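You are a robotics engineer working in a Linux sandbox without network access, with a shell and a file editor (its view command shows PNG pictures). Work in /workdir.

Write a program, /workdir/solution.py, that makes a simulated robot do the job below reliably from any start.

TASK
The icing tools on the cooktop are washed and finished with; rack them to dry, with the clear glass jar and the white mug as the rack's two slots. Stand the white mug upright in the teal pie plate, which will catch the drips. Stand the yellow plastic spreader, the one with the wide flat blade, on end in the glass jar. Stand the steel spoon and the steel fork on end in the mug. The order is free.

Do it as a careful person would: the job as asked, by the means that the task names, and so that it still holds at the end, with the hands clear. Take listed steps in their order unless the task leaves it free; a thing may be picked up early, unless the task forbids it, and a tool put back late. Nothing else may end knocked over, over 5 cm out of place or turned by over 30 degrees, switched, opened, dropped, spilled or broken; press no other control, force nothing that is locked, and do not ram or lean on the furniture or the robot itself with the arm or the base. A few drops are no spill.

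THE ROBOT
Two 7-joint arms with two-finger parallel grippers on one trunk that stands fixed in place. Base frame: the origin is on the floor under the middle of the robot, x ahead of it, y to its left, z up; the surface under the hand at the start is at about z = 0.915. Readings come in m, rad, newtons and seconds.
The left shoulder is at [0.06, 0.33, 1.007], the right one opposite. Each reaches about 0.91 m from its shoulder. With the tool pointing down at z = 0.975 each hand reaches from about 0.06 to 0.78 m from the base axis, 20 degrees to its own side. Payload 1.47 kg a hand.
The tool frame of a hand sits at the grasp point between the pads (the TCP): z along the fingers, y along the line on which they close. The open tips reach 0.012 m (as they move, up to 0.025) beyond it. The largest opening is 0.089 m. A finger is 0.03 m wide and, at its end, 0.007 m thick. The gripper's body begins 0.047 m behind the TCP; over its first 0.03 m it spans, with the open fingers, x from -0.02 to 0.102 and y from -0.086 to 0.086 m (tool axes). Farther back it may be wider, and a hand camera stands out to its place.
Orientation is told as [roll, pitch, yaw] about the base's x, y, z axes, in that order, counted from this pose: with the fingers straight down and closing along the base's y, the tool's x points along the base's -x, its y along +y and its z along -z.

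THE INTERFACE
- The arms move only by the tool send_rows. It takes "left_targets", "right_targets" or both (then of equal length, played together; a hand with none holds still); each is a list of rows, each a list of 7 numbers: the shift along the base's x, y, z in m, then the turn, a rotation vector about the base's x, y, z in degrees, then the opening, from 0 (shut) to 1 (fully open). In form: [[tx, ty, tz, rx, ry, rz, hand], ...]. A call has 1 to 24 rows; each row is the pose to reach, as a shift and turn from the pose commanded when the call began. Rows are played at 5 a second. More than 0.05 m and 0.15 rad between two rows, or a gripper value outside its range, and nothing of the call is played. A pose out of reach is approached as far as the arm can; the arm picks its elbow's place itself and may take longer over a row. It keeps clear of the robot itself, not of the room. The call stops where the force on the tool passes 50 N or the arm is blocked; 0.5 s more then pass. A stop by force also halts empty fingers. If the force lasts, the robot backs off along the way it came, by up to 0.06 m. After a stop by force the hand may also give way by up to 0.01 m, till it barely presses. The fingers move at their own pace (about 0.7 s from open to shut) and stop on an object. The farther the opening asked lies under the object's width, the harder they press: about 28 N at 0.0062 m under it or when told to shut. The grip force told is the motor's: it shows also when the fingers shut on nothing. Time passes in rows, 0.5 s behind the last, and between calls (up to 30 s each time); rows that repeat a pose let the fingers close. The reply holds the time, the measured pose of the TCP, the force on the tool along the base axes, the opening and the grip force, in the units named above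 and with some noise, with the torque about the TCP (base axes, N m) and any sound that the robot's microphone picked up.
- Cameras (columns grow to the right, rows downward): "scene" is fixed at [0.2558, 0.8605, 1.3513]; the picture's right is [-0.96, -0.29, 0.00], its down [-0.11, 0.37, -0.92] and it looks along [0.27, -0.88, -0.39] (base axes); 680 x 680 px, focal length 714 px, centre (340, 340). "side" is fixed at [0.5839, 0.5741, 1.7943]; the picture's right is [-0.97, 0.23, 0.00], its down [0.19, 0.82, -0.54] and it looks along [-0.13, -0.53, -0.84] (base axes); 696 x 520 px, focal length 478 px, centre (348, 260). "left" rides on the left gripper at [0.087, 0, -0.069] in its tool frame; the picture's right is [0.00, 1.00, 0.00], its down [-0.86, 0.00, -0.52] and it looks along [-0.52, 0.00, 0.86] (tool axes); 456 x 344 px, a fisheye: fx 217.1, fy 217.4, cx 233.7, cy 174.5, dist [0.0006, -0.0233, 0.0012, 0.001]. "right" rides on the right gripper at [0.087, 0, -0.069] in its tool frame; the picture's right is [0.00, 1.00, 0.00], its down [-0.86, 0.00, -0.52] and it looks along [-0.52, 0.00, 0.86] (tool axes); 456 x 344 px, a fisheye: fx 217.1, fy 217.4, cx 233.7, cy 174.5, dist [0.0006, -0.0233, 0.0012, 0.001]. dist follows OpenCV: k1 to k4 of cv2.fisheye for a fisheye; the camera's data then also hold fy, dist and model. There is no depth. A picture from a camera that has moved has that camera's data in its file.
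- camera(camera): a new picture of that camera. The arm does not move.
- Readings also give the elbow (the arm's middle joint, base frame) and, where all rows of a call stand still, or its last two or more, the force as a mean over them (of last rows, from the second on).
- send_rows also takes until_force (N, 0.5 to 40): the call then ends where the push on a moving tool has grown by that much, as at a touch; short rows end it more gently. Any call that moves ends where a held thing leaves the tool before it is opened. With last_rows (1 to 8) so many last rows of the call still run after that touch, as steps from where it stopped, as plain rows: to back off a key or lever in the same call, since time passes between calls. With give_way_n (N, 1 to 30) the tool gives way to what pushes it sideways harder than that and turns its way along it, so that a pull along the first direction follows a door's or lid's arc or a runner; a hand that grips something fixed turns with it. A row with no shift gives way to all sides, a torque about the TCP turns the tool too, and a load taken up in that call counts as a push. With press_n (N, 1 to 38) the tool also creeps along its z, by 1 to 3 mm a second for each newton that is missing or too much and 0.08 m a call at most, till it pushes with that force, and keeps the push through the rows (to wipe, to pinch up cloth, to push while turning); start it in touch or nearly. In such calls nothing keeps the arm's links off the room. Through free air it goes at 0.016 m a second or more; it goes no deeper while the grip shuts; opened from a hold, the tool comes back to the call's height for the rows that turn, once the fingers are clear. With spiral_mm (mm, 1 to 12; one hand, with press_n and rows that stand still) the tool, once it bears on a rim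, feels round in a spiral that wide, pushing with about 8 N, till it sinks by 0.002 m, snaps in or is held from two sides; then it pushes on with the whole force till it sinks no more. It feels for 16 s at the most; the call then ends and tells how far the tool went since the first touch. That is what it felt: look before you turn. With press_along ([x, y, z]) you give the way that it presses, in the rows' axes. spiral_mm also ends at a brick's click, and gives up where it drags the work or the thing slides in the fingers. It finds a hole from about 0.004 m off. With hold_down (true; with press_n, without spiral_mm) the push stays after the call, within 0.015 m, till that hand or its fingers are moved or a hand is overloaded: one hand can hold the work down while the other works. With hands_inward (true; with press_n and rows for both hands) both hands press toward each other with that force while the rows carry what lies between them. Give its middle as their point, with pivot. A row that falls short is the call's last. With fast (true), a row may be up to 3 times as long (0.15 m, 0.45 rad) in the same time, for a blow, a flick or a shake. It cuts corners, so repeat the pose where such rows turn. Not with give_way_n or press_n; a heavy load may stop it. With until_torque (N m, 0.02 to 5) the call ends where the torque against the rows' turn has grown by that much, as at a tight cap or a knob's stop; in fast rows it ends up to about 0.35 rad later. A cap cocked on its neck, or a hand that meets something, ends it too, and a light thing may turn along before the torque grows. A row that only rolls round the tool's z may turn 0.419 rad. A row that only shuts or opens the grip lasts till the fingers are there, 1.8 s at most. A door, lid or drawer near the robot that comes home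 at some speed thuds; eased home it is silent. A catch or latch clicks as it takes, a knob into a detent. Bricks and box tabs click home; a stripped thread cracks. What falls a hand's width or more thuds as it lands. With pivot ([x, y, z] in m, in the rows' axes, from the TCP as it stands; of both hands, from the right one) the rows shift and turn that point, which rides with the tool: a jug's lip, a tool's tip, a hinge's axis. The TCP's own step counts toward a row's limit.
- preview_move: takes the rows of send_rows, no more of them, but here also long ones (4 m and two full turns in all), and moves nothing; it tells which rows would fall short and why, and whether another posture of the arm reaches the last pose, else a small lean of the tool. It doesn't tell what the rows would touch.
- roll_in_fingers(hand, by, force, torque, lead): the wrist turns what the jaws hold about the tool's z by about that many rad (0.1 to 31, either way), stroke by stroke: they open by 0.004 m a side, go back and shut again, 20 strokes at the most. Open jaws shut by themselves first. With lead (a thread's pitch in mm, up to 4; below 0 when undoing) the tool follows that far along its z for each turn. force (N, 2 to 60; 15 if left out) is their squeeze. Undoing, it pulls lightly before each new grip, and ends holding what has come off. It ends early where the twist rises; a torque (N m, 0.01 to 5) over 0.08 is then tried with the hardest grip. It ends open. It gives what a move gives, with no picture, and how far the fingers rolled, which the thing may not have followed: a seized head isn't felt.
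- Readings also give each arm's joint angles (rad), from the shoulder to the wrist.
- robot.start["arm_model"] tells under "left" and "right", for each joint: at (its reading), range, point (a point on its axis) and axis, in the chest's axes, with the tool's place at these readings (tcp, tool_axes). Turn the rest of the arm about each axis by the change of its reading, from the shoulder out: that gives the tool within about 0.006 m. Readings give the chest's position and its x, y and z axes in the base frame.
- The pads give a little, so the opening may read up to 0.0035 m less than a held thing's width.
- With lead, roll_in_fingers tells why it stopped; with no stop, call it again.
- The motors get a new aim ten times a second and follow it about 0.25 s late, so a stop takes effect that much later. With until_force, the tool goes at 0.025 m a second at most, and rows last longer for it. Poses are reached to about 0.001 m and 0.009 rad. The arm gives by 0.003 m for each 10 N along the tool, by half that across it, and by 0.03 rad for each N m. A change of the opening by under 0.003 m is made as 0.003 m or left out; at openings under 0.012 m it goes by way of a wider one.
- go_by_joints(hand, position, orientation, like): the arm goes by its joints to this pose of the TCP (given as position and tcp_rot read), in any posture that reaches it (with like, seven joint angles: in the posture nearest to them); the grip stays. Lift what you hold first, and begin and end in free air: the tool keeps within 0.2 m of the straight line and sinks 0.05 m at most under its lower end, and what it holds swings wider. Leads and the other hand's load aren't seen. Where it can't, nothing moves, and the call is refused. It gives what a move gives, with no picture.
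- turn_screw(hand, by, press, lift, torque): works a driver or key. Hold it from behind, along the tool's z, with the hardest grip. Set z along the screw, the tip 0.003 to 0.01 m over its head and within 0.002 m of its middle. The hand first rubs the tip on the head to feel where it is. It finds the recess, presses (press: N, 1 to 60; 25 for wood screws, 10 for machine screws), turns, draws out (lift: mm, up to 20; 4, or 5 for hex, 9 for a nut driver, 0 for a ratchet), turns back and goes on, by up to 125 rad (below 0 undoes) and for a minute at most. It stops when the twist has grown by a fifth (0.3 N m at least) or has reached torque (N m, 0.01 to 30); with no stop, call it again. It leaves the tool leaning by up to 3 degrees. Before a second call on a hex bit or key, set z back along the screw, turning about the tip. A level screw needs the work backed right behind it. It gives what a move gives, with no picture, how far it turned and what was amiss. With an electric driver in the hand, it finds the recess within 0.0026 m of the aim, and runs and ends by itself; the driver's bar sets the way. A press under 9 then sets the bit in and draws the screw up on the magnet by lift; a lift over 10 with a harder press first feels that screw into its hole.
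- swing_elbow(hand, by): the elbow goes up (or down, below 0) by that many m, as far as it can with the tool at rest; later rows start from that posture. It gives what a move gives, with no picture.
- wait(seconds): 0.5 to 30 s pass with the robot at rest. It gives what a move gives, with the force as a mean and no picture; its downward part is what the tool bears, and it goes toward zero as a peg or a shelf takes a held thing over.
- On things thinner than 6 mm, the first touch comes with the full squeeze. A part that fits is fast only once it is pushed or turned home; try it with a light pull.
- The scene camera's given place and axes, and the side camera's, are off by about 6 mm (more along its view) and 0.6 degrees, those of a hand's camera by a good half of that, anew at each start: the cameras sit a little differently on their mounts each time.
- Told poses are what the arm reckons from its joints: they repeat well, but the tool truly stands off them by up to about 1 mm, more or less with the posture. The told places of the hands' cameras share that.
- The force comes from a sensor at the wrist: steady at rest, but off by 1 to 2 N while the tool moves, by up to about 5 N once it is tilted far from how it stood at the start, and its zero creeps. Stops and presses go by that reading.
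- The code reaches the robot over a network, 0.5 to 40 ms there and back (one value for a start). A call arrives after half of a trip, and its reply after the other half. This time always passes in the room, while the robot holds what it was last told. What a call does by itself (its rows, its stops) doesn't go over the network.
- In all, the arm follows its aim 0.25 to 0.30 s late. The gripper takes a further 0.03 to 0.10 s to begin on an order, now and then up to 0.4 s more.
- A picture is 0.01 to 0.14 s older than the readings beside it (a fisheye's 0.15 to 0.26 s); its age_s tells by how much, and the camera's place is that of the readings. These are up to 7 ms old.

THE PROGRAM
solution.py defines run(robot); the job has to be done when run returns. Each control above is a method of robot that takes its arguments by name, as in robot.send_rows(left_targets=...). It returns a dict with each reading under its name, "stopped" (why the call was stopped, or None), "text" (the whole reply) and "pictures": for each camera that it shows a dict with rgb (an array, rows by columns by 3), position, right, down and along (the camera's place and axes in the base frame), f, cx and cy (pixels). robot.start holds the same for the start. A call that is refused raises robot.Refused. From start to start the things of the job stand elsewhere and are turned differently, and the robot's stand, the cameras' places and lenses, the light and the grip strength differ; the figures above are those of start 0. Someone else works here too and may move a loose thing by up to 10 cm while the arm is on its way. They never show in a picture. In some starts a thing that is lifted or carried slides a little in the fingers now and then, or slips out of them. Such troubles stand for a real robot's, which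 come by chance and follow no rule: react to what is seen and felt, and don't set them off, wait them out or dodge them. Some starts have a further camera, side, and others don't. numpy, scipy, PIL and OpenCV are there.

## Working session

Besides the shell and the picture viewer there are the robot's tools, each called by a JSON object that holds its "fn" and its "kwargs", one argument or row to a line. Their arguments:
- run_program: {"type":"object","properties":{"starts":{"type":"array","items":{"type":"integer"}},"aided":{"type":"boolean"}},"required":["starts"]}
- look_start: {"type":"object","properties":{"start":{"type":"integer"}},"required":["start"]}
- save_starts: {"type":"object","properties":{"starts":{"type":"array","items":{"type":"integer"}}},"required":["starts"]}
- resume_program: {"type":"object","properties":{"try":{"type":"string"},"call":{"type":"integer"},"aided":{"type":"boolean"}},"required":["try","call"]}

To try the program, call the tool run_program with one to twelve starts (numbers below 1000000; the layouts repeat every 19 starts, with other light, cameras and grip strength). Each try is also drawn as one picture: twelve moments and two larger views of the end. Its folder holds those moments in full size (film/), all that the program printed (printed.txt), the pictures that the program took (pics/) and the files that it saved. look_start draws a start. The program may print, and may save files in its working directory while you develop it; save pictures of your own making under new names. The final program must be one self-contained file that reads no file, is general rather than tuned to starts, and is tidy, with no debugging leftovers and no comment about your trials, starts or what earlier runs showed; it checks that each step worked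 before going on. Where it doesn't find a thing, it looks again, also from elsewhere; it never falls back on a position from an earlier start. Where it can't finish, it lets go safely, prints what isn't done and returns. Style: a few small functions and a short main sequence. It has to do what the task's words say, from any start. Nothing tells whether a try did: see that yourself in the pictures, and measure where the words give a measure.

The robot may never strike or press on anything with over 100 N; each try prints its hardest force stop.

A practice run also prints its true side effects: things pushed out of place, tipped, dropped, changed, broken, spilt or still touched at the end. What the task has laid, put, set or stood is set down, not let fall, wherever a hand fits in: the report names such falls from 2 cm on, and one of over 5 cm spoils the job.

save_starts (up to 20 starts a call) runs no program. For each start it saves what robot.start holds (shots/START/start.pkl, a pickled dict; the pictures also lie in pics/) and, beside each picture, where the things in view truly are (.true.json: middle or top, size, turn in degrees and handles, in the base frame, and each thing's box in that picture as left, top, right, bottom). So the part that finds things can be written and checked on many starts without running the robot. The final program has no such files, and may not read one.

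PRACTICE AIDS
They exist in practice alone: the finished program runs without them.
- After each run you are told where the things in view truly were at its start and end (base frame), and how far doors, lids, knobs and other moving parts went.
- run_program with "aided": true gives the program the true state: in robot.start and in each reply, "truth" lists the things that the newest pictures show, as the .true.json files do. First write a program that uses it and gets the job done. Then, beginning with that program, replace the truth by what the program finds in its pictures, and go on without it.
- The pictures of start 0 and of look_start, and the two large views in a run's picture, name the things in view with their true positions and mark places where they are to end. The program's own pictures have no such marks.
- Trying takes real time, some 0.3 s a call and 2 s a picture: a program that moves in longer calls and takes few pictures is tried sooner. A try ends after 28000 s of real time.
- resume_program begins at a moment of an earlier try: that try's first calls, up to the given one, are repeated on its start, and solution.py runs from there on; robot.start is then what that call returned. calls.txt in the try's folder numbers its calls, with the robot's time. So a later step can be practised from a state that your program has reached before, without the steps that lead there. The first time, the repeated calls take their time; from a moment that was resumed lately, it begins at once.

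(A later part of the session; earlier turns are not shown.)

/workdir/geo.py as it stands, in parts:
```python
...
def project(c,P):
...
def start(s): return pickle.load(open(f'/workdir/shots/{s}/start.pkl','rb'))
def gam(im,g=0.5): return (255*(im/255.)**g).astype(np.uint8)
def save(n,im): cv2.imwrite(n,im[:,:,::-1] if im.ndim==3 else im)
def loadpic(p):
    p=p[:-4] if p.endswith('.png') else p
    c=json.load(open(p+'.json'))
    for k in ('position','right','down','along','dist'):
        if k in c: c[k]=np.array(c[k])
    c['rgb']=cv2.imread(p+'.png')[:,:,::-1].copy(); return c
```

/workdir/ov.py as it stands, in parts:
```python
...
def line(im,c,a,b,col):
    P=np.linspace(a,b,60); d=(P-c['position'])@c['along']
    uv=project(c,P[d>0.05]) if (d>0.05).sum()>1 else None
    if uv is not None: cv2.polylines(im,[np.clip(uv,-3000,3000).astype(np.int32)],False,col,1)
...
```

{"fn": "run_program", "kwargs": {
  "starts": [0]
}}

```text
start 0: the program ran to its end; ended at 20 s after 20 calls; force stops 1, the hardest at 80 N; side effects: fridge freezer door is still touched; picture: runs/002_start0/film.png
truly, at the start (base frame, m): mug middle [0.451, -0.273, 0.962], turned -153.0 degrees; pie plate middle [0.46, 0.055, 0.93], turned -90.0 degrees; plastic spreader middle [0.663, 0.081, 0.923], turned 177.0 degrees; cream jar top [0.445, -0.109, 0.919], turned -170.0 degrees; spoon middle [0.699, 0.312, 0.924], turned -99.0 degrees; mug range top [0.467, -0.265, 0.922], turned -153.0 degrees; fork middle [0.556, 0.33, 0.926], turned 41.0 degrees; glass jar middle [0.445, -0.109, 0.982], turned -170.0 degrees; silver mixer whisk middle [0.665, -0.1, 1.076], turned to -0.0 degrees (shut 0.0, open 360.0); mixing bowl middle [0.665, -0.1, 1.026],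 turned -90.0 degrees; silver mixer head middle [0.73, -0.1, 1.258], turned to -0.0 degrees (shut 0.0, open 50.0); silver mixer speed dial middle [0.77, -0.025, 1.26], turned to 0.0 degrees (shut 0.0, open 120.0)
truly, at the end (base frame, m): mug middle [0.451, -0.273, 0.962], turned -153.0 degrees; pie plate middle [0.46, 0.055, 0.93], turned -90.0 degrees; plastic spreader middle [0.663, 0.081, 0.923], turned 177.0 degrees; cream jar top [0.445, -0.109, 0.919], turned -170.0 degrees; spoon middle [0.699, 0.312, 0.924], turned -99.0 degrees; mug range top [0.467, -0.265, 0.922], turned -153.0 degrees; fork middle [0.556, 0.33, 0.926], turned 41.0 degrees; glass jar middle [0.445, -0.109, 0.982], turned -170.0 degrees; silver mixer whisk middle [0.665, -0.1, 1.076], turned to 0.0 degrees (shut 0.0, open 360.0); mixing bowl middle [0.665, -0.1, 1.026], turned -90.0 degrees; silver mixer head middle [0.73, -0.1, 1.258], turned to -0.0 degrees (shut 0.0, open 50.0); stand mixer middle [0.72, -0.1, 1.052], turned -90.0 degrees; silver mixer speed dial middle [0.77, -0.025, 1.26], turned to 0.0 degrees (shut 0.0, open 120.0)
truly, parts that move: silver mixer whisk turns from 0 (shut) to 360 (open) degrees: -0 at the start, -0 to -0 on the way, 0 at the end; silver mixer head turns from 0 (shut) to 50 (open) degrees: -0 at the start, -0 to -0 on the way, -0 at the end; silver mixer speed dial turns from 0 (shut) to 120 (open) degrees: 0 at the start, 0 to 0 on the way, 0 at the end; front left burner knob turns from 0 (shut) to 270 (open) degrees: 0 at the start, 0 to 0 on the way, 0 at the end; back left burner knob turns from 0 (shut) to 270 (open) degrees: 0 at the start, 0 to 0 on the way, 0 at the end; oven dial turns from 0 (shut) to 280 (open) degrees: 0 at the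 start, 0 to 0 on the way, 0 at the end
limit at 80 N (the readings are from after the stop); the commanded pose is now the measured one
['stopped', 'text', 'time', 'left_position', 'left_tcp_rot', 'left_contact_force', 'left_torque', 'left_finger_gap', 'left_finger_force', 'left_joint angles', 'left_elbow', 'right_position', 'right_tcp_rot', 'right_contact_force', 'right_torque', 'right_finger_gap', 'right_finger_force', 'right_joint angles', 'right_elbow', "right joints allow a turn about the tool's z of", 'chest position', 'chest axes', 'stops so far', 'stopped in row 3 (right hand)', 'pictures'] []
time: 20.1
left_position: [0.4504, 0.3302, 1.0998]
left_tcp_rot: [-0.003, 0.0, 0.716]
left_contact_force: [0.0, 0.2, -0.1]
left_torque: [-0.03, 0.0, 0.0]
left_finger_gap: 0.0888
left_finger_force: 0.0
left_joint angles: [0.881, -0.408, -0.695, 1.951, -0.257, 1.51, -2.183]
left_elbow: [0.0361, 0.412, 1.2922]
right_position: [0.4582, -0.2426, 1.0989]
right_tcp_rot: [-0.011, -0.038, 0.002]
right_contact_force: [0.0, -0.1, -0.6]
right_torque: [0.0, 0.0, 0.0]
right_finger_gap: 0.0888
right_finger_force: 0.0
right_joint angles: [0.902, -0.321, -0.56, 1.941, -0.192, 1.445, -2.759]
right_elbow: [0.0509, -0.3868, 1.2991]
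right joints allow a turn about the tool's z of: [5.934, -0.349]
the right forearm leant on something, up to 34 N
chest position: [-0.0002, 0.0006, 1.007]
chest axes: [[1.0, -0.0001, 0.0002], [0.0001, 1.0, -0.0007], [-0.0002, 0.0007, 1.0]]
stops so far: 2, the hardest at 80 N
stopped in row 4 (right hand): the arm was blocked (forearm on something outside); the commanded pose is now the measured one
['stopped', 'text', 'time', 'left_position', 'left_tcp_rot', 'left_contact_force', 'left_torque', 'left_finger_gap', 'left_finger_force', 'left_joint angles', 'left_elbow', 'right_position', 'right_tcp_rot', 'right_contact_force', 'right_torque', 'right_finger_gap', 'right_finger_force', 'right_joint angles', 'right_elbow', "right joints allow a turn about the tool's z of", 'the right forearm leant on something, up to 34 N', 'chest position', 'chest axes', 'stops so far', 'stopped in row 4 (right hand)', 'pictures'] []
{'stopped': None, 'text': 'right hand would fall short: row 1 (row 1: joint 7 at its end (1 is at the shoulder); short by 0.365 m and 0.0 rad; no clear posture reaches the last pose from here)', 'right hand would fall short': 'row 1 (row 1: joint 7 at its end (1 is at the shoulder); short by 0.365 m and 0.0 rad; no clear posture reaches the last pose from here)', 'pictures': {}}
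```

```bash
cd /workdir; ls runs/002_start0 runs/002_start0/*/; cat runs/002_start0/calls.txt | cut -c1-220; grep -E "^time|stop|leant|allow a turn.*:|right_pos|right_el|right_joint" runs/002_start0/printed.txt | grep -v "^\[" | tail -32
```

```text
runs/002_start0:
calls.txt
film
film.png
pics
printed.txt
solution.py

runs/002_start0/film/:
00_0s.png
01_0s.png
02_7s.png
03_7s.png
04_7s.png
05_12s.png
06_12s.png
07_19s.png
08_19s.png
09_19s.png
10_20s.png
11_20s.png

runs/002_start0/pics/:
000_left.json
000_left.png
000_right.json
000_right.png
000_scene.json
000_scene.png
000_side.json
000_side.png
002_left.json
002_left.png
004_left.json
004_left.png
007_left.json
007_left.png
009_left.json
009_left.png
012_left.json
012_left.png
015_right.json
015_right.png
017_right.json
017_right.png
020_right.json
020_right.png
022_right.json
022_right.png
1 2.4 s send_rows
2 2.4 s camera
3 4.0 s send_rows
4 4.1 s camera
5 7.4 s send_rows
6 7.4 s camera
7 9.6 s send_rows
8 9.6 s camera
9 12.5 s send_rows
10 12.5 s camera
11 14.1 s send_rows
12 16.2 s send_rows
13 16.2 s camera
14 17.3 s send_rows
15 17.3 s camera
16 18.6 s send_rows
17 18.6 s camera
18 20.1 s send_rows
19 20.1 s camera
20 20.1 s preview_move
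left joints allow a turn about the tool's z of: [0.524, -6.109]
time: 14.1
right_position: [0.3611, -0.1515, 1.2137]
right_joint angles: [1.096, -0.351, -0.4, 1.635, -0.138, 1.824, -2.461]
right_elbow: [0.0529, -0.3881, 1.2991]
left joints allow a turn about the tool's z of: [1.745, -5.411]
time: 16.2
right_position: [0.4497, -0.1093, 1.1508]
right_joint angles: [1.061, -0.075, -0.515, 1.585, -0.037, 1.621, -2.597]
right_elbow: [0.0939, -0.3219, 1.3029]
right joints allow a turn about the tool's z of: [5.585, -0.349]
time: 17.3
right_position: [0.4496, -0.1103, 1.1004]
right_joint angles: [1.051, -0.115, -0.499, 1.77, -0.056, 1.473, -2.583]
right_elbow: [0.088, -0.332, 1.3029]
right joints allow a turn about the tool's z of: [5.585, -0.524]
time: 18.6
right_position: [0.4883, -0.133, 1.1175]
right_joint angles: [0.876, 0.258, -0.62, 1.304, 0.223, 1.866, -2.841]
right_elbow: [0.1581, -0.26, 1.279]
right joints allow a turn about the tool's z of: [6.283, -0.175]
stops so far: 1, the hardest at 80 N
stopped in row 3 (right hand): the force on the tool passed its limit at 80 N (the readings are from after the stop); the commanded pose is now the measured one
time: 20.1
right_position: [0.4582, -0.2426, 1.0989]
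right_joint angles: [0.902, -0.321, -0.56, 1.941, -0.192, 1.445, -2.759]
right_elbow: [0.0509, -0.3868, 1.2991]
right joints allow a turn about the tool's z of: [5.934, -0.349]
the right forearm leant on something, up to 34 N
stops so far: 2, the hardest at 80 N
stopped in row 4 (right hand): the arm was blocked (forearm on something outside); the commanded pose is now the measured one
{'stopped': None, 'text': 'right hand would fall short: row 1 (row 1: joint 7 at its end (1 is at the shoulder); short by 0.365 m and 0.0 rad; no clear posture reaches the last pose from here)', 'right hand would fall short': 'row 1 (row 1: joint 7 at its end (1 is at the shoulder); short by 0.365 m and 0.0 rad; no clear posture reaches the last pose from here)', 'pictures': {}}
```

View /workdir/runs/002_start0/film.png

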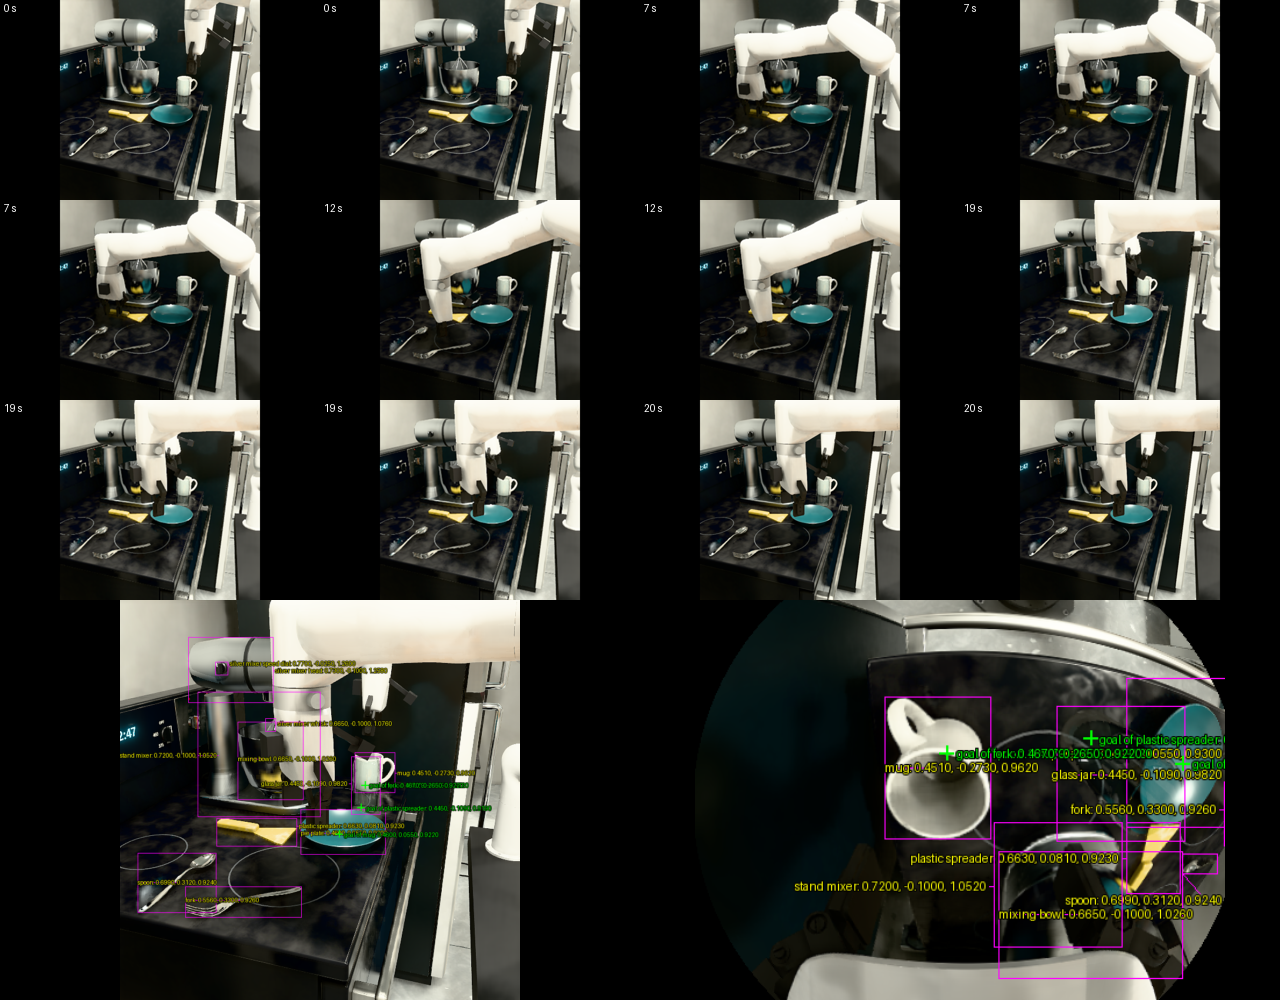

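```bash
cd /workdir; python3 -c "
from geo import *
P='runs/002_start0/pics/'
ims=[gam(loadpic(P+n)['rgb'],.65) for n in ('002_left','004_left','007_left','009_left','012_left','015_right','017_right','020_right','022_right')]
ims=[cv2.resize(i,None,fx=1.4,fy=1.4,interpolation=cv2.INTER_CUBIC) for i in ims]
save('viz/o.jpg',np.vstack([np.hstack(ims[i*3:i*3+3]) for i in range(3)]))
"; head -42 runs/002_start0/printed.txt | cut -c1-200 | tail -26
```

```text
right_elbow: [0.053, -0.3888, 1.2988]
left joints allow a turn about the tool's z of: [0.0, -6.283]
chest position: [0.0003, 0.0, 1.007]
chest axes: [[1.0, 0.0, -0.0001], [0.0, 1.0, 0.0], [0.0001, 0.0, 1.0]]
['stopped', 'text', 'time', 'left_position', 'left_tcp_rot', 'left_contact_force', 'left_torque', 'left_finger_gap', 'left_finger_force', 'left_joint angles', 'left_elbow', 'right_position', 'right_tc
taken ['stopped', 'text', 'taken', 'pictures']
time: 4.0
left_position: [0.6803, 0.1004, 1.0196]
left_tcp_rot: [0.002, 0.003, 0.0]
left_contact_force: [0.1, -0.1, -0.7]
left_torque: [0.03, 0.0, 0.0]
left_finger_gap: 0.0888
left_finger_force: 0.1
left_joint angles: [0.548, 0.848, -0.506, 0.702, 0.374, 1.656, -2.913]
left_elbow: [0.2869, 0.221, 1.166]
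right_position: [0.3611, -0.1516, 1.2137]
right_tcp_rot: [0.003, -0.003, 0.002]
right_contact_force: [0.2, 0.2, 0.0]
right_torque: [-0.03, 0.02, -0.01]
right_finger_gap: 0.0888
right_finger_force: 0.1
right_joint angles: [1.096, -0.351, -0.4, 1.637, -0.138, 1.824, -2.459]
right_elbow: [0.053, -0.3888, 1.2988]
left joints allow a turn about the tool's z of: [0.175, -6.109]
chest position: [0.0002, 0.0, 1.007]
chest axes: [[1.0, -0.0001, -0.0001], [0.0001, 1.0, 0.0], [0.0001, 0.0, 1.0]]
```

View /workdir/viz/o.jpg

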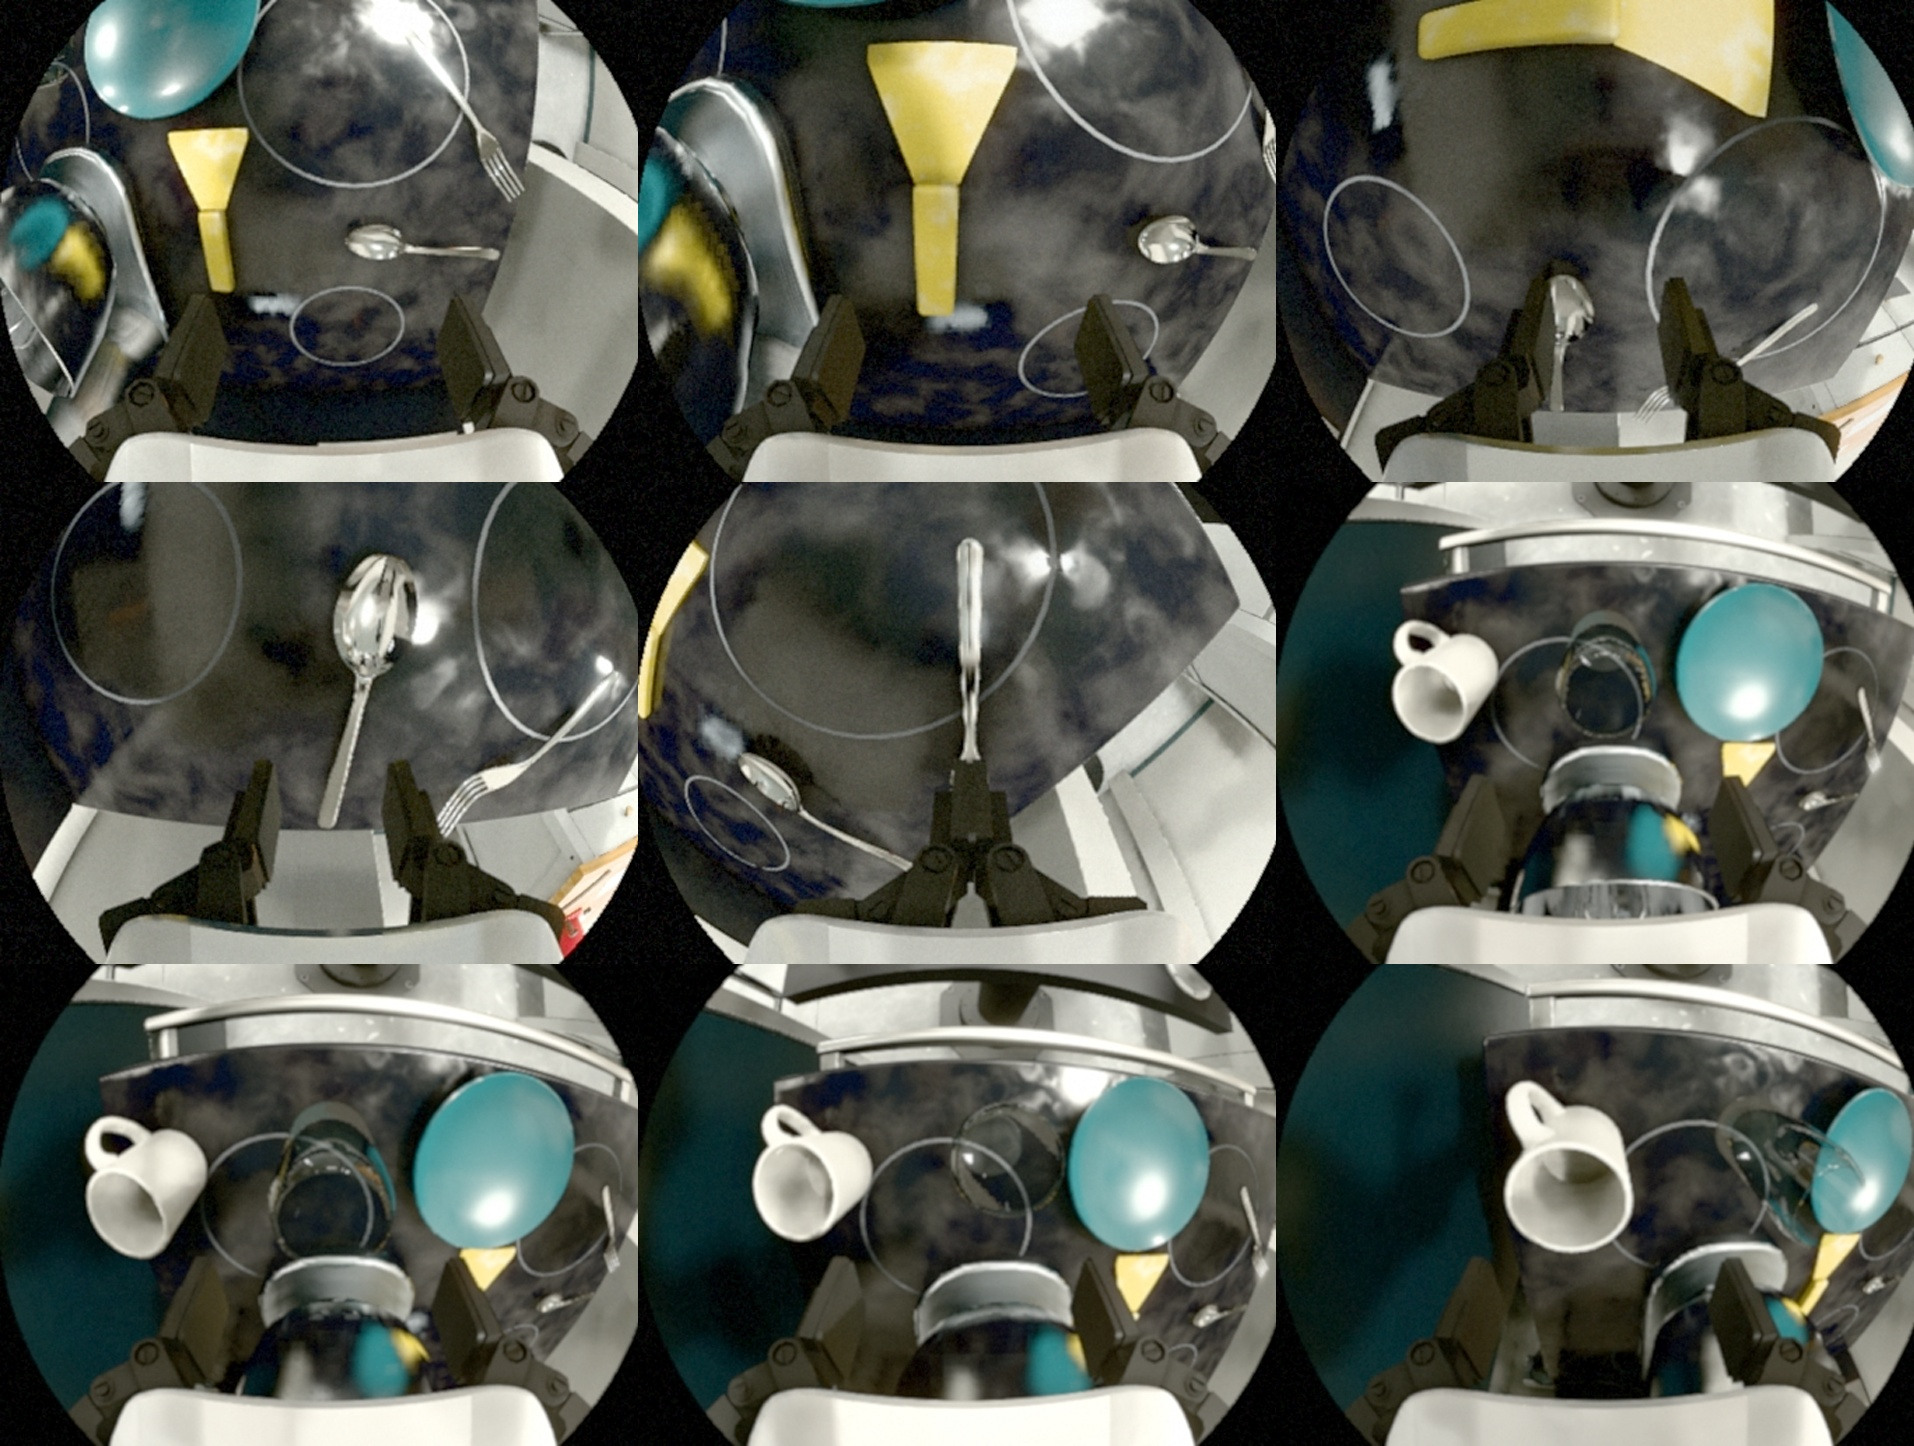

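```bash
cd /workdir; cat > kin.py <<'E'
import numpy as np
from scipy.spatial.transform import Rotation as Rot
def frames(model,chest,q):
    """link motions (R,t) after each joint"""
    R=np.eye(3);t=np.zeros(3);out=[]
    for a,p,d in zip(model['axis'],model['point'],np.array(q)-model['at']):
        a=np.array(a)/np.linalg.norm(a); p=np.array(p)+chest
        r=Rot.from_rotvec(a*d).as_matrix(); t=t+R@(p-r@p); R=R@r; out.append((R,t))
    return out
E
python3 -c "
from geo import *; from kin import *
np.set_printoptions(precision=4,suppress=True)
for s in (0,11):
  d=start(s)
  for h in ('left','right'):
    m=d['arm_model'][h]; F=frames(m,np.zeros(3),np.zeros(7))
    print(h,m['at']); 
    for i,(R,t) in enumerate(F): print('  ',R@m['point'][i]+t,R@m['axis'][i])
    print('  tcp',R@m['tcp']+t,(np.array(m['tool_axes'])@R.T).ravel())
"
```

```text
left [1.42401, -0.48084, -0.60388, 1.78216, -0.27105, 1.75964, -2.31815]
   [0.06 0.33 0.  ] [ 0.  0. -1.]
   [0.06 0.33 0.  ] [ 0.0001  1.     -0.    ]
   [0.06  0.33  0.293] [-0. -0. -1.]
   [0.1125 0.33   0.293 ] [0.0001 1.     0.    ]
   [0.0351 0.3299 0.6355] [-0.0001  0.0001 -1.    ]
   [0.0351 0.3299 0.6355] [ 0.0002  1.     -0.    ]
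   [-0.0409  0.33    0.7325] [-0. -0. -1.]
  tcp [-0.0409  0.33    0.8823] [-1.      0.0001  0.     -0.0001 -1.      0.      0.      0.      1.    ]
right [1.09659, -0.35099, -0.40038, 1.63607, -0.13823, 1.82369, -2.46004]
   [ 0.06 -0.33  0.  ] [0. 0. 1.]
   [ 0.06 -0.33  0.  ] [-0.  1. -0.]
   [ 0.06  -0.33   0.293] [-0.  0.  1.]
   [ 0.1125 -0.33    0.293 ] [-0.0001  1.     -0.    ]
   [ 0.035  -0.33    0.6356] [ 0. -0.  1.]
   [ 0.035  -0.33    0.6356] [-0.0001  1.     -0.0001]
   [-0.041  -0.33    0.7325] [0. 0. 1.]
  tcp [-0.041  -0.3301  0.8823] [-1.     -0.0002  0.      0.0002 -1.      0.      0.      0.      1.    ]
left [1.25559, -0.56269, -0.50056, 1.92161, -0.26215, 1.72037, -2.35986]
   [0.06 0.33 0.  ] [ 0.  0. -1.]
   [0.06 0.33 0.  ] [0. 1. 0.]
   [0.06  0.33  0.293] [ 0.  0. -1.]
   [0.1125 0.33   0.293 ] [0. 1. 0.]
   [0.035  0.33   0.6355] [-0.0001  0.0001 -1.    ]
   [0.035  0.33   0.6355] [0.     1.     0.0001]
   [-0.0409  0.33    0.7325] [-0.0001  0.     -1.    ]
  tcp [-0.0409  0.33    0.8823] [-1.      0.      0.0001 -0.     -1.     -0.      0.0001 -0.      1.    ]
right [-0.9992, -0.56357, -0.0103, 2.00678, -0.00576, 1.69821, 2.13227]
   [ 0.06 -0.33  0.  ] [0. 0. 1.]
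   [ 0.06 -0.33 -0.  ] [0.0001 1.     0.    ]
   [ 0.06   -0.3301  0.293 ] [ 0.     -0.0001  1.    ]
   [ 0.1125 -0.33    0.293 ] [ 0.0001  1.     -0.    ]
   [ 0.0349 -0.33    0.6354] [-0.0001  0.0001  1.    ]
   [ 0.0349 -0.33    0.6354] [ 0.0001  1.     -0.    ]
   [-0.0411 -0.33    0.7324] [-0.0001  0.0001  1.    ]
  tcp [-0.0411 -0.33    0.8822] [-1.      0.0001 -0.0001 -0.0001 -1.      0.0001 -0.0001  0.0001  1.    ]
```

```bash
cd /workdir; cat > kin.py <<'E'
import numpy as np
from scipy.spatial.transform import Rotation as Rot
PT=np.array([[0,0,0],[0,0,0],[0,0,0],[.0525,0,.293],[-.025,0,.6355],[-.025,0,.6355],[-.101,0,.7325]])
TCP=np.array([-.101,0,.8823]); TR=np.diag([-1.,-1,1])
def frames(h,q):
    s=-1 if h=='left' else 1
    R=np.eye(3);t=np.array([.06,-s*.33,1.007]);out=[]
    for i in range(7):
        r=Rot.from_rotvec([0,q[i],0] if i%2 else [0,0,s*q[i]]).as_matrix(); t=t+R@(PT[i]-r@PT[i]); R=R@r; out.append((R,t))
    return out
E
cat > t.py <<'E'
from geo import *; from kin import *
out=[]
for s,cam,box in ((0,'side',(300,0,696,450)),(2,'side',(0,0,400,520)),(4,'side',(400,30,696,520)),(10,'side',(250,0,696,520)),(9,'side',(0,0,450,330)),(17,'side',(0,0,420,520))):
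    d=start(s); c=d['pictures'][cam]; im=(255*(c['rgb']/255.)**1.6).astype(np.uint8).copy()
    for h in ('left','right'):
        F=frames(h,d[h+'_joint angles'])
        P=[F[0][1],F[2][0]@[0,0,.293]+F[2][1],F[3][0]@PT[3]+F[3][1],F[3][0]@[-.025,0,.293]+F[3][1],F[4][0]@PT[4]+F[4][1],F[5][0]@[-.101,0,.6355]+F[5][1],F[6][0]@TCP+F[6][1]]
        cv2.polylines(im,[project(c,P).astype(np.int32)],False,(255,0,0),1)
        for j in (1,3,5):
            for sg,col in ((1,(0,200,0)),(-1,(0,0,255))):
                cv2.polylines(im,[project(c,[F[j][0]@PT[j]+F[j][1],F[j][0]@(PT[j]+[0,.1*sg,0])+F[j][1]]).astype(np.int32)],False,col,2)
    im=im[box[1]:box[3],box[0]:box[2]]; im=np.pad(im,((0,520-im.shape[0]),(0,450-im.shape[1]),(0,0))); out.append(im)
save('viz/o.jpg',np.vstack([np.hstack(out[:3]),np.hstack(out[3:])]))
E
python3 t.py
```

```text
(no output)
```

View /workdir/viz/o.jpg

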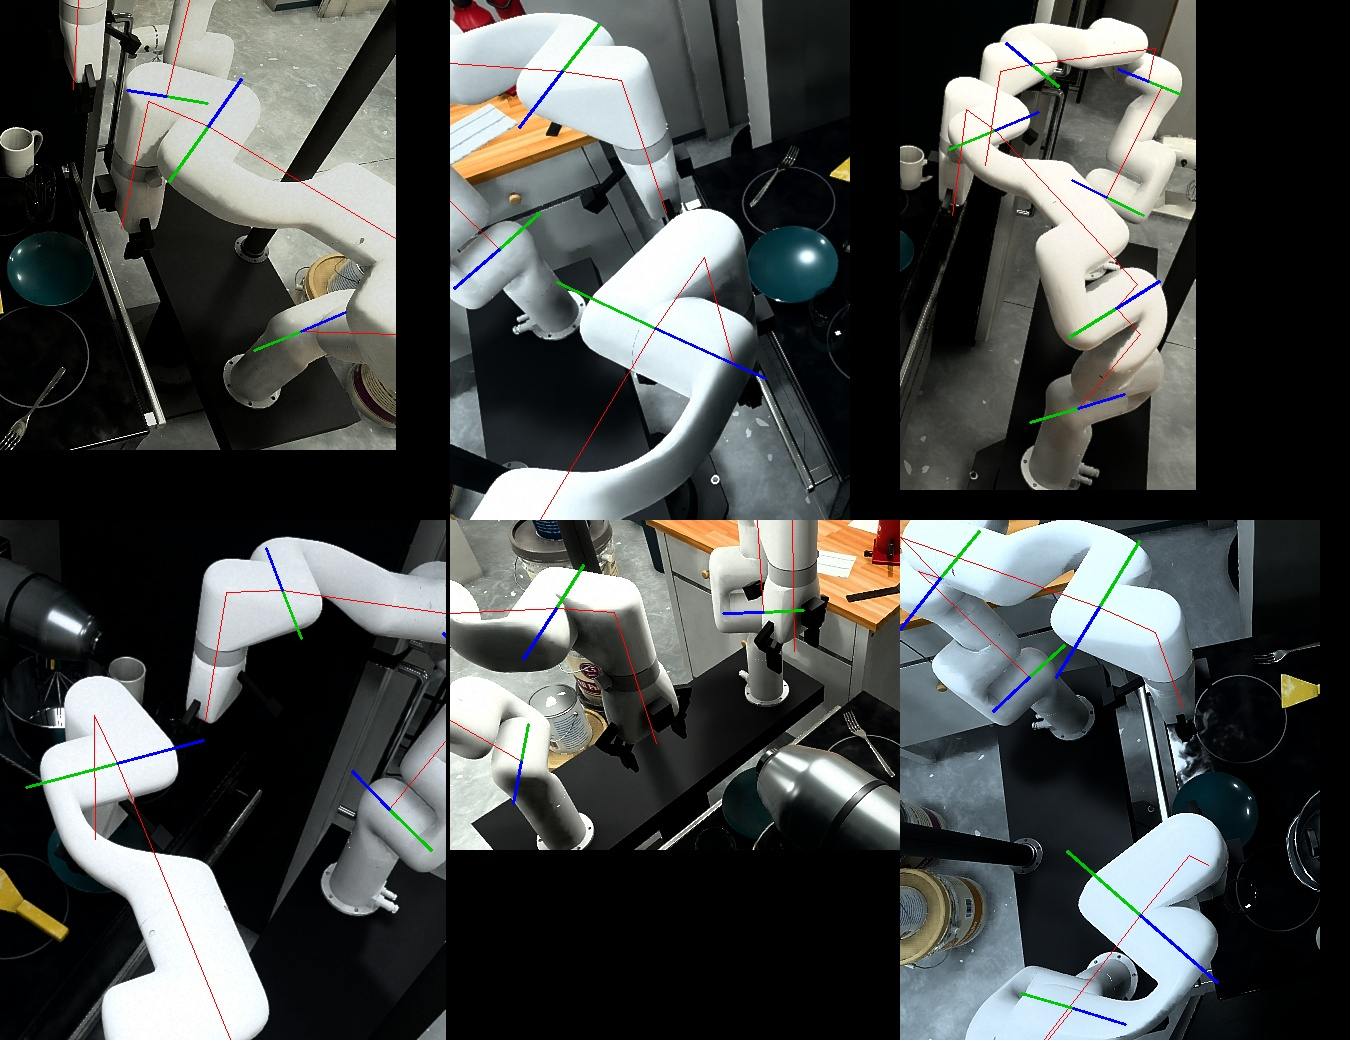

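```bash
cd /workdir; cat > carve.py <<'E'
from geo import *; from kin import *
views=[]
for s in range(20):
    d=start(s)
    for cam in ('side','scene'):
        c=d['pictures'][cam]; im=c['rgb'].astype(int); 
        views.append((c,(im.min(2)<95),{h:frames(h,d[h+'_joint angles']) for h in ('left','right')}))
res=.005; panels=[]
for link,(z0,z1),cx in ((2,(.05,.4),.02),(3,(.2,.55),0),(4,(.4,.75),-.025),(5,(.5,.85),-.06),(6,(.62,.97),-.101)):
    xs=np.arange(-.15,.15,res)+cx; ys=np.arange(-.15,.18,res); zs=np.arange(z0,z1-1e-6,res)
    G=np.stack(np.meshgrid(xs,ys,zs,indexing='ij'),-1); n=np.zeros(G.shape[:3]); k=n.copy()
    for c,dark,FF in views:
        for h,F in FF.items():
            R,t=F[link]; P=(G*[1,1 if h=='left' else -1,1])@R.T+t
            uv=np.round(project(c,P)).astype(int); H,W=dark.shape
            ok=(uv[...,0]>=0)&(uv[...,0]<W)&(uv[...,1]>=0)&(uv[...,1]<H)
            n+=ok; k+=ok&dark[uv[...,1].clip(0,H-1),uv[...,0].clip(0,W-1)]
    f=np.where(n>8,k/np.maximum(n,1),1); sc=5
    for ax,A in ((1,xs),(0,ys)):
        m=f.min(ax).T[::-1]; im=cv2.resize((255*np.clip(1-m/.25,0,1)).astype(np.uint8),None,fx=sc,fy=sc,interpolation=0); im=cv2.cvtColor(im,cv2.COLOR_GRAY2RGB)
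        for v in np.arange(-.3,.3,.05):
            u=int((v-A[0])/res*sc+2); cv2.line(im,(u,0),(u,400),(255,0,0),1); cv2.putText(im,'%d'%round(v*100),(u,10),0,.35,(0,200,0))
        for v in np.arange(0,1,.05):
            u=int((zs[-1]-v)/res*sc+2); cv2.line(im,(0,u),(400,u),(255,0,0),1); cv2.putText(im,'%d'%round(v*100),(0,u),0,.35,(0,200,0))
        panels.append(cv2.copyMakeBorder(im[:350,:330],0,355-min(350,im.shape[0]),0,335-min(330,im.shape[1]),0,value=(0,0,255)))
save('viz/o.png',np.vstack([np.hstack(panels[0::2]),np.hstack(panels[1::2])]))
E
python3 carve.py
```

```text
(no output)
```

View /workdir/viz/o.png

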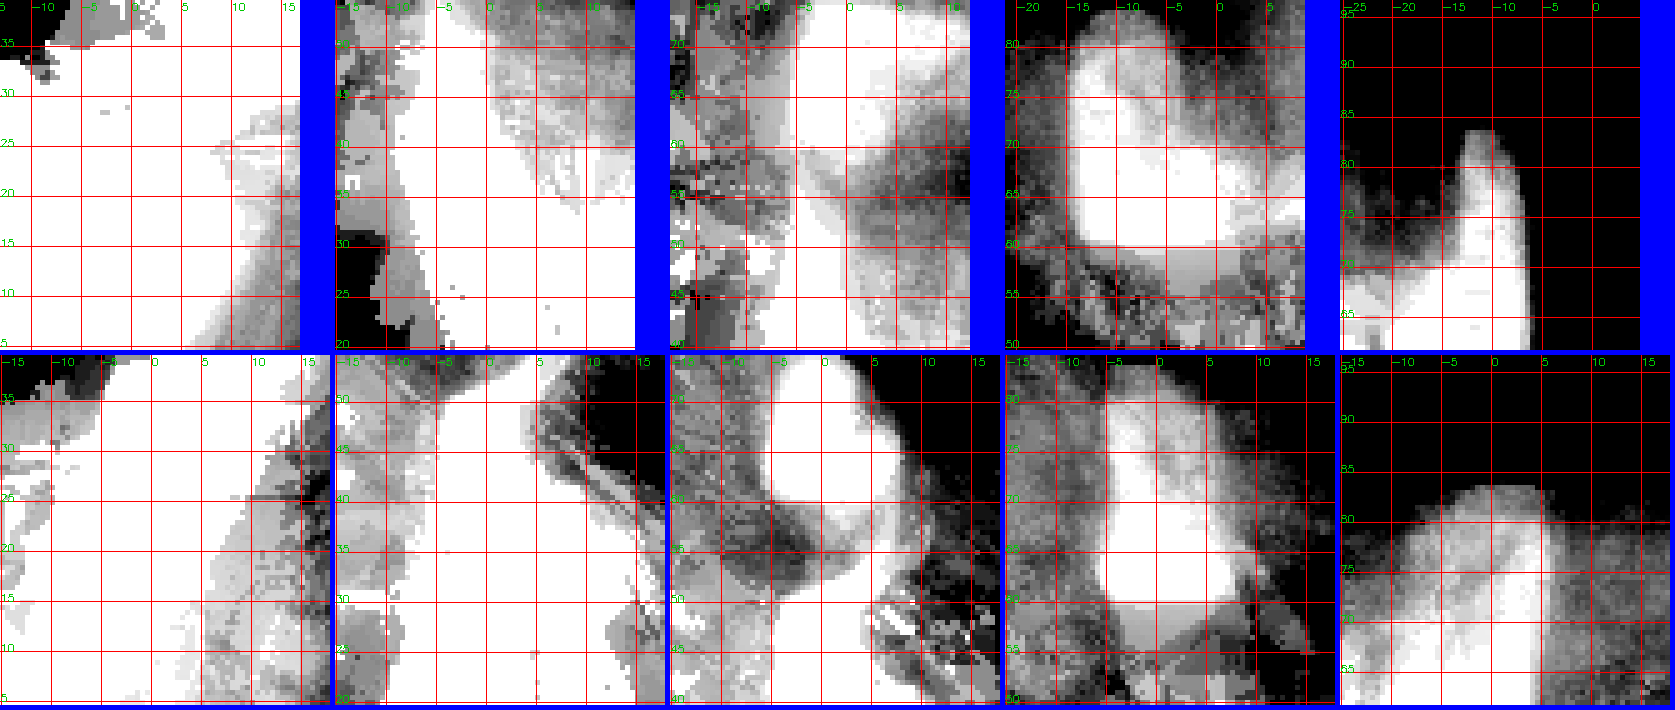

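```bash
cd /workdir; cat > t.py <<'E'
from geo import *; from kin import *
S=[(2,0,0,.2,.055),(2,.0525,-.02,.293,.055),(3,.0525,.085,.293,.055),(3,.01,.085,.34,.05),(3,-.025,.07,.385,.05),(3,-.025,0,.41,.055),(3,-.025,0,.48,.05),
(4,-.025,.045,.53,.04),(4,-.025,.065,.58,.035),(4,-.025,.05,.6355,.05),(5,-.025,-.02,.6355,.05),(5,-.101,0,.64,.052),(5,-.101,0,.70,.047)]
H=[(0,0,-.15,.047),(0,.025,-.11,.04),(0,-.025,-.11,.04),(0,.025,-.07,.033),(0,-.025,-.07,.033),(-.04,0,-.098,.032),(.092,0,-.074,.022),(.06,0,-.10,.015),(0,.065,-.055,.022),(0,-.065,-.055,.022)]
out=[]
for s,cam,box in ((0,'side',(300,0,696,450)),(2,'side',(0,0,400,520)),(4,'side',(400,30,696,520)),(10,'side',(250,0,696,520)),(9,'side',(0,0,450,330)),(17,'side',(0,0,420,520)),(13,'scene',(230,60,680,580)),(3,'scene',(230,0,680,400))):
    d=start(s); c=d['pictures'][cam]; im=(255*(c['rgb']/255.)**1.3).astype(np.uint8).copy()
    for h in ('left','right'):
        F=frames(h,d[h+'_joint angles'])
        L=[(F[l][0]@[x,y*(1 if h=='left' else -1),z]+F[l][1],r) for l,x,y,z,r in S]+[(F[6][0]@(TCP+TR@[x,y,z])+F[6][1],r) for x,y,z,r in H]
        for P,r in L:
            cv2.circle(im,tuple(project(c,P).astype(int).tolist()),int(r*c['f']/((P-c['position'])@c['along'])),(255,0,0),1)
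    im=im[box[1]:box[3],box[0]:box[2]]; im=np.pad(im,((0,520-im.shape[0]),(0,450-im.shape[1]),(0,0))); out.append(im)
save('viz/o.jpg',np.vstack([np.hstack(out[:4]),np.hstack(out[4:])]))
E
python3 t.py
```

```text
(no output)
```

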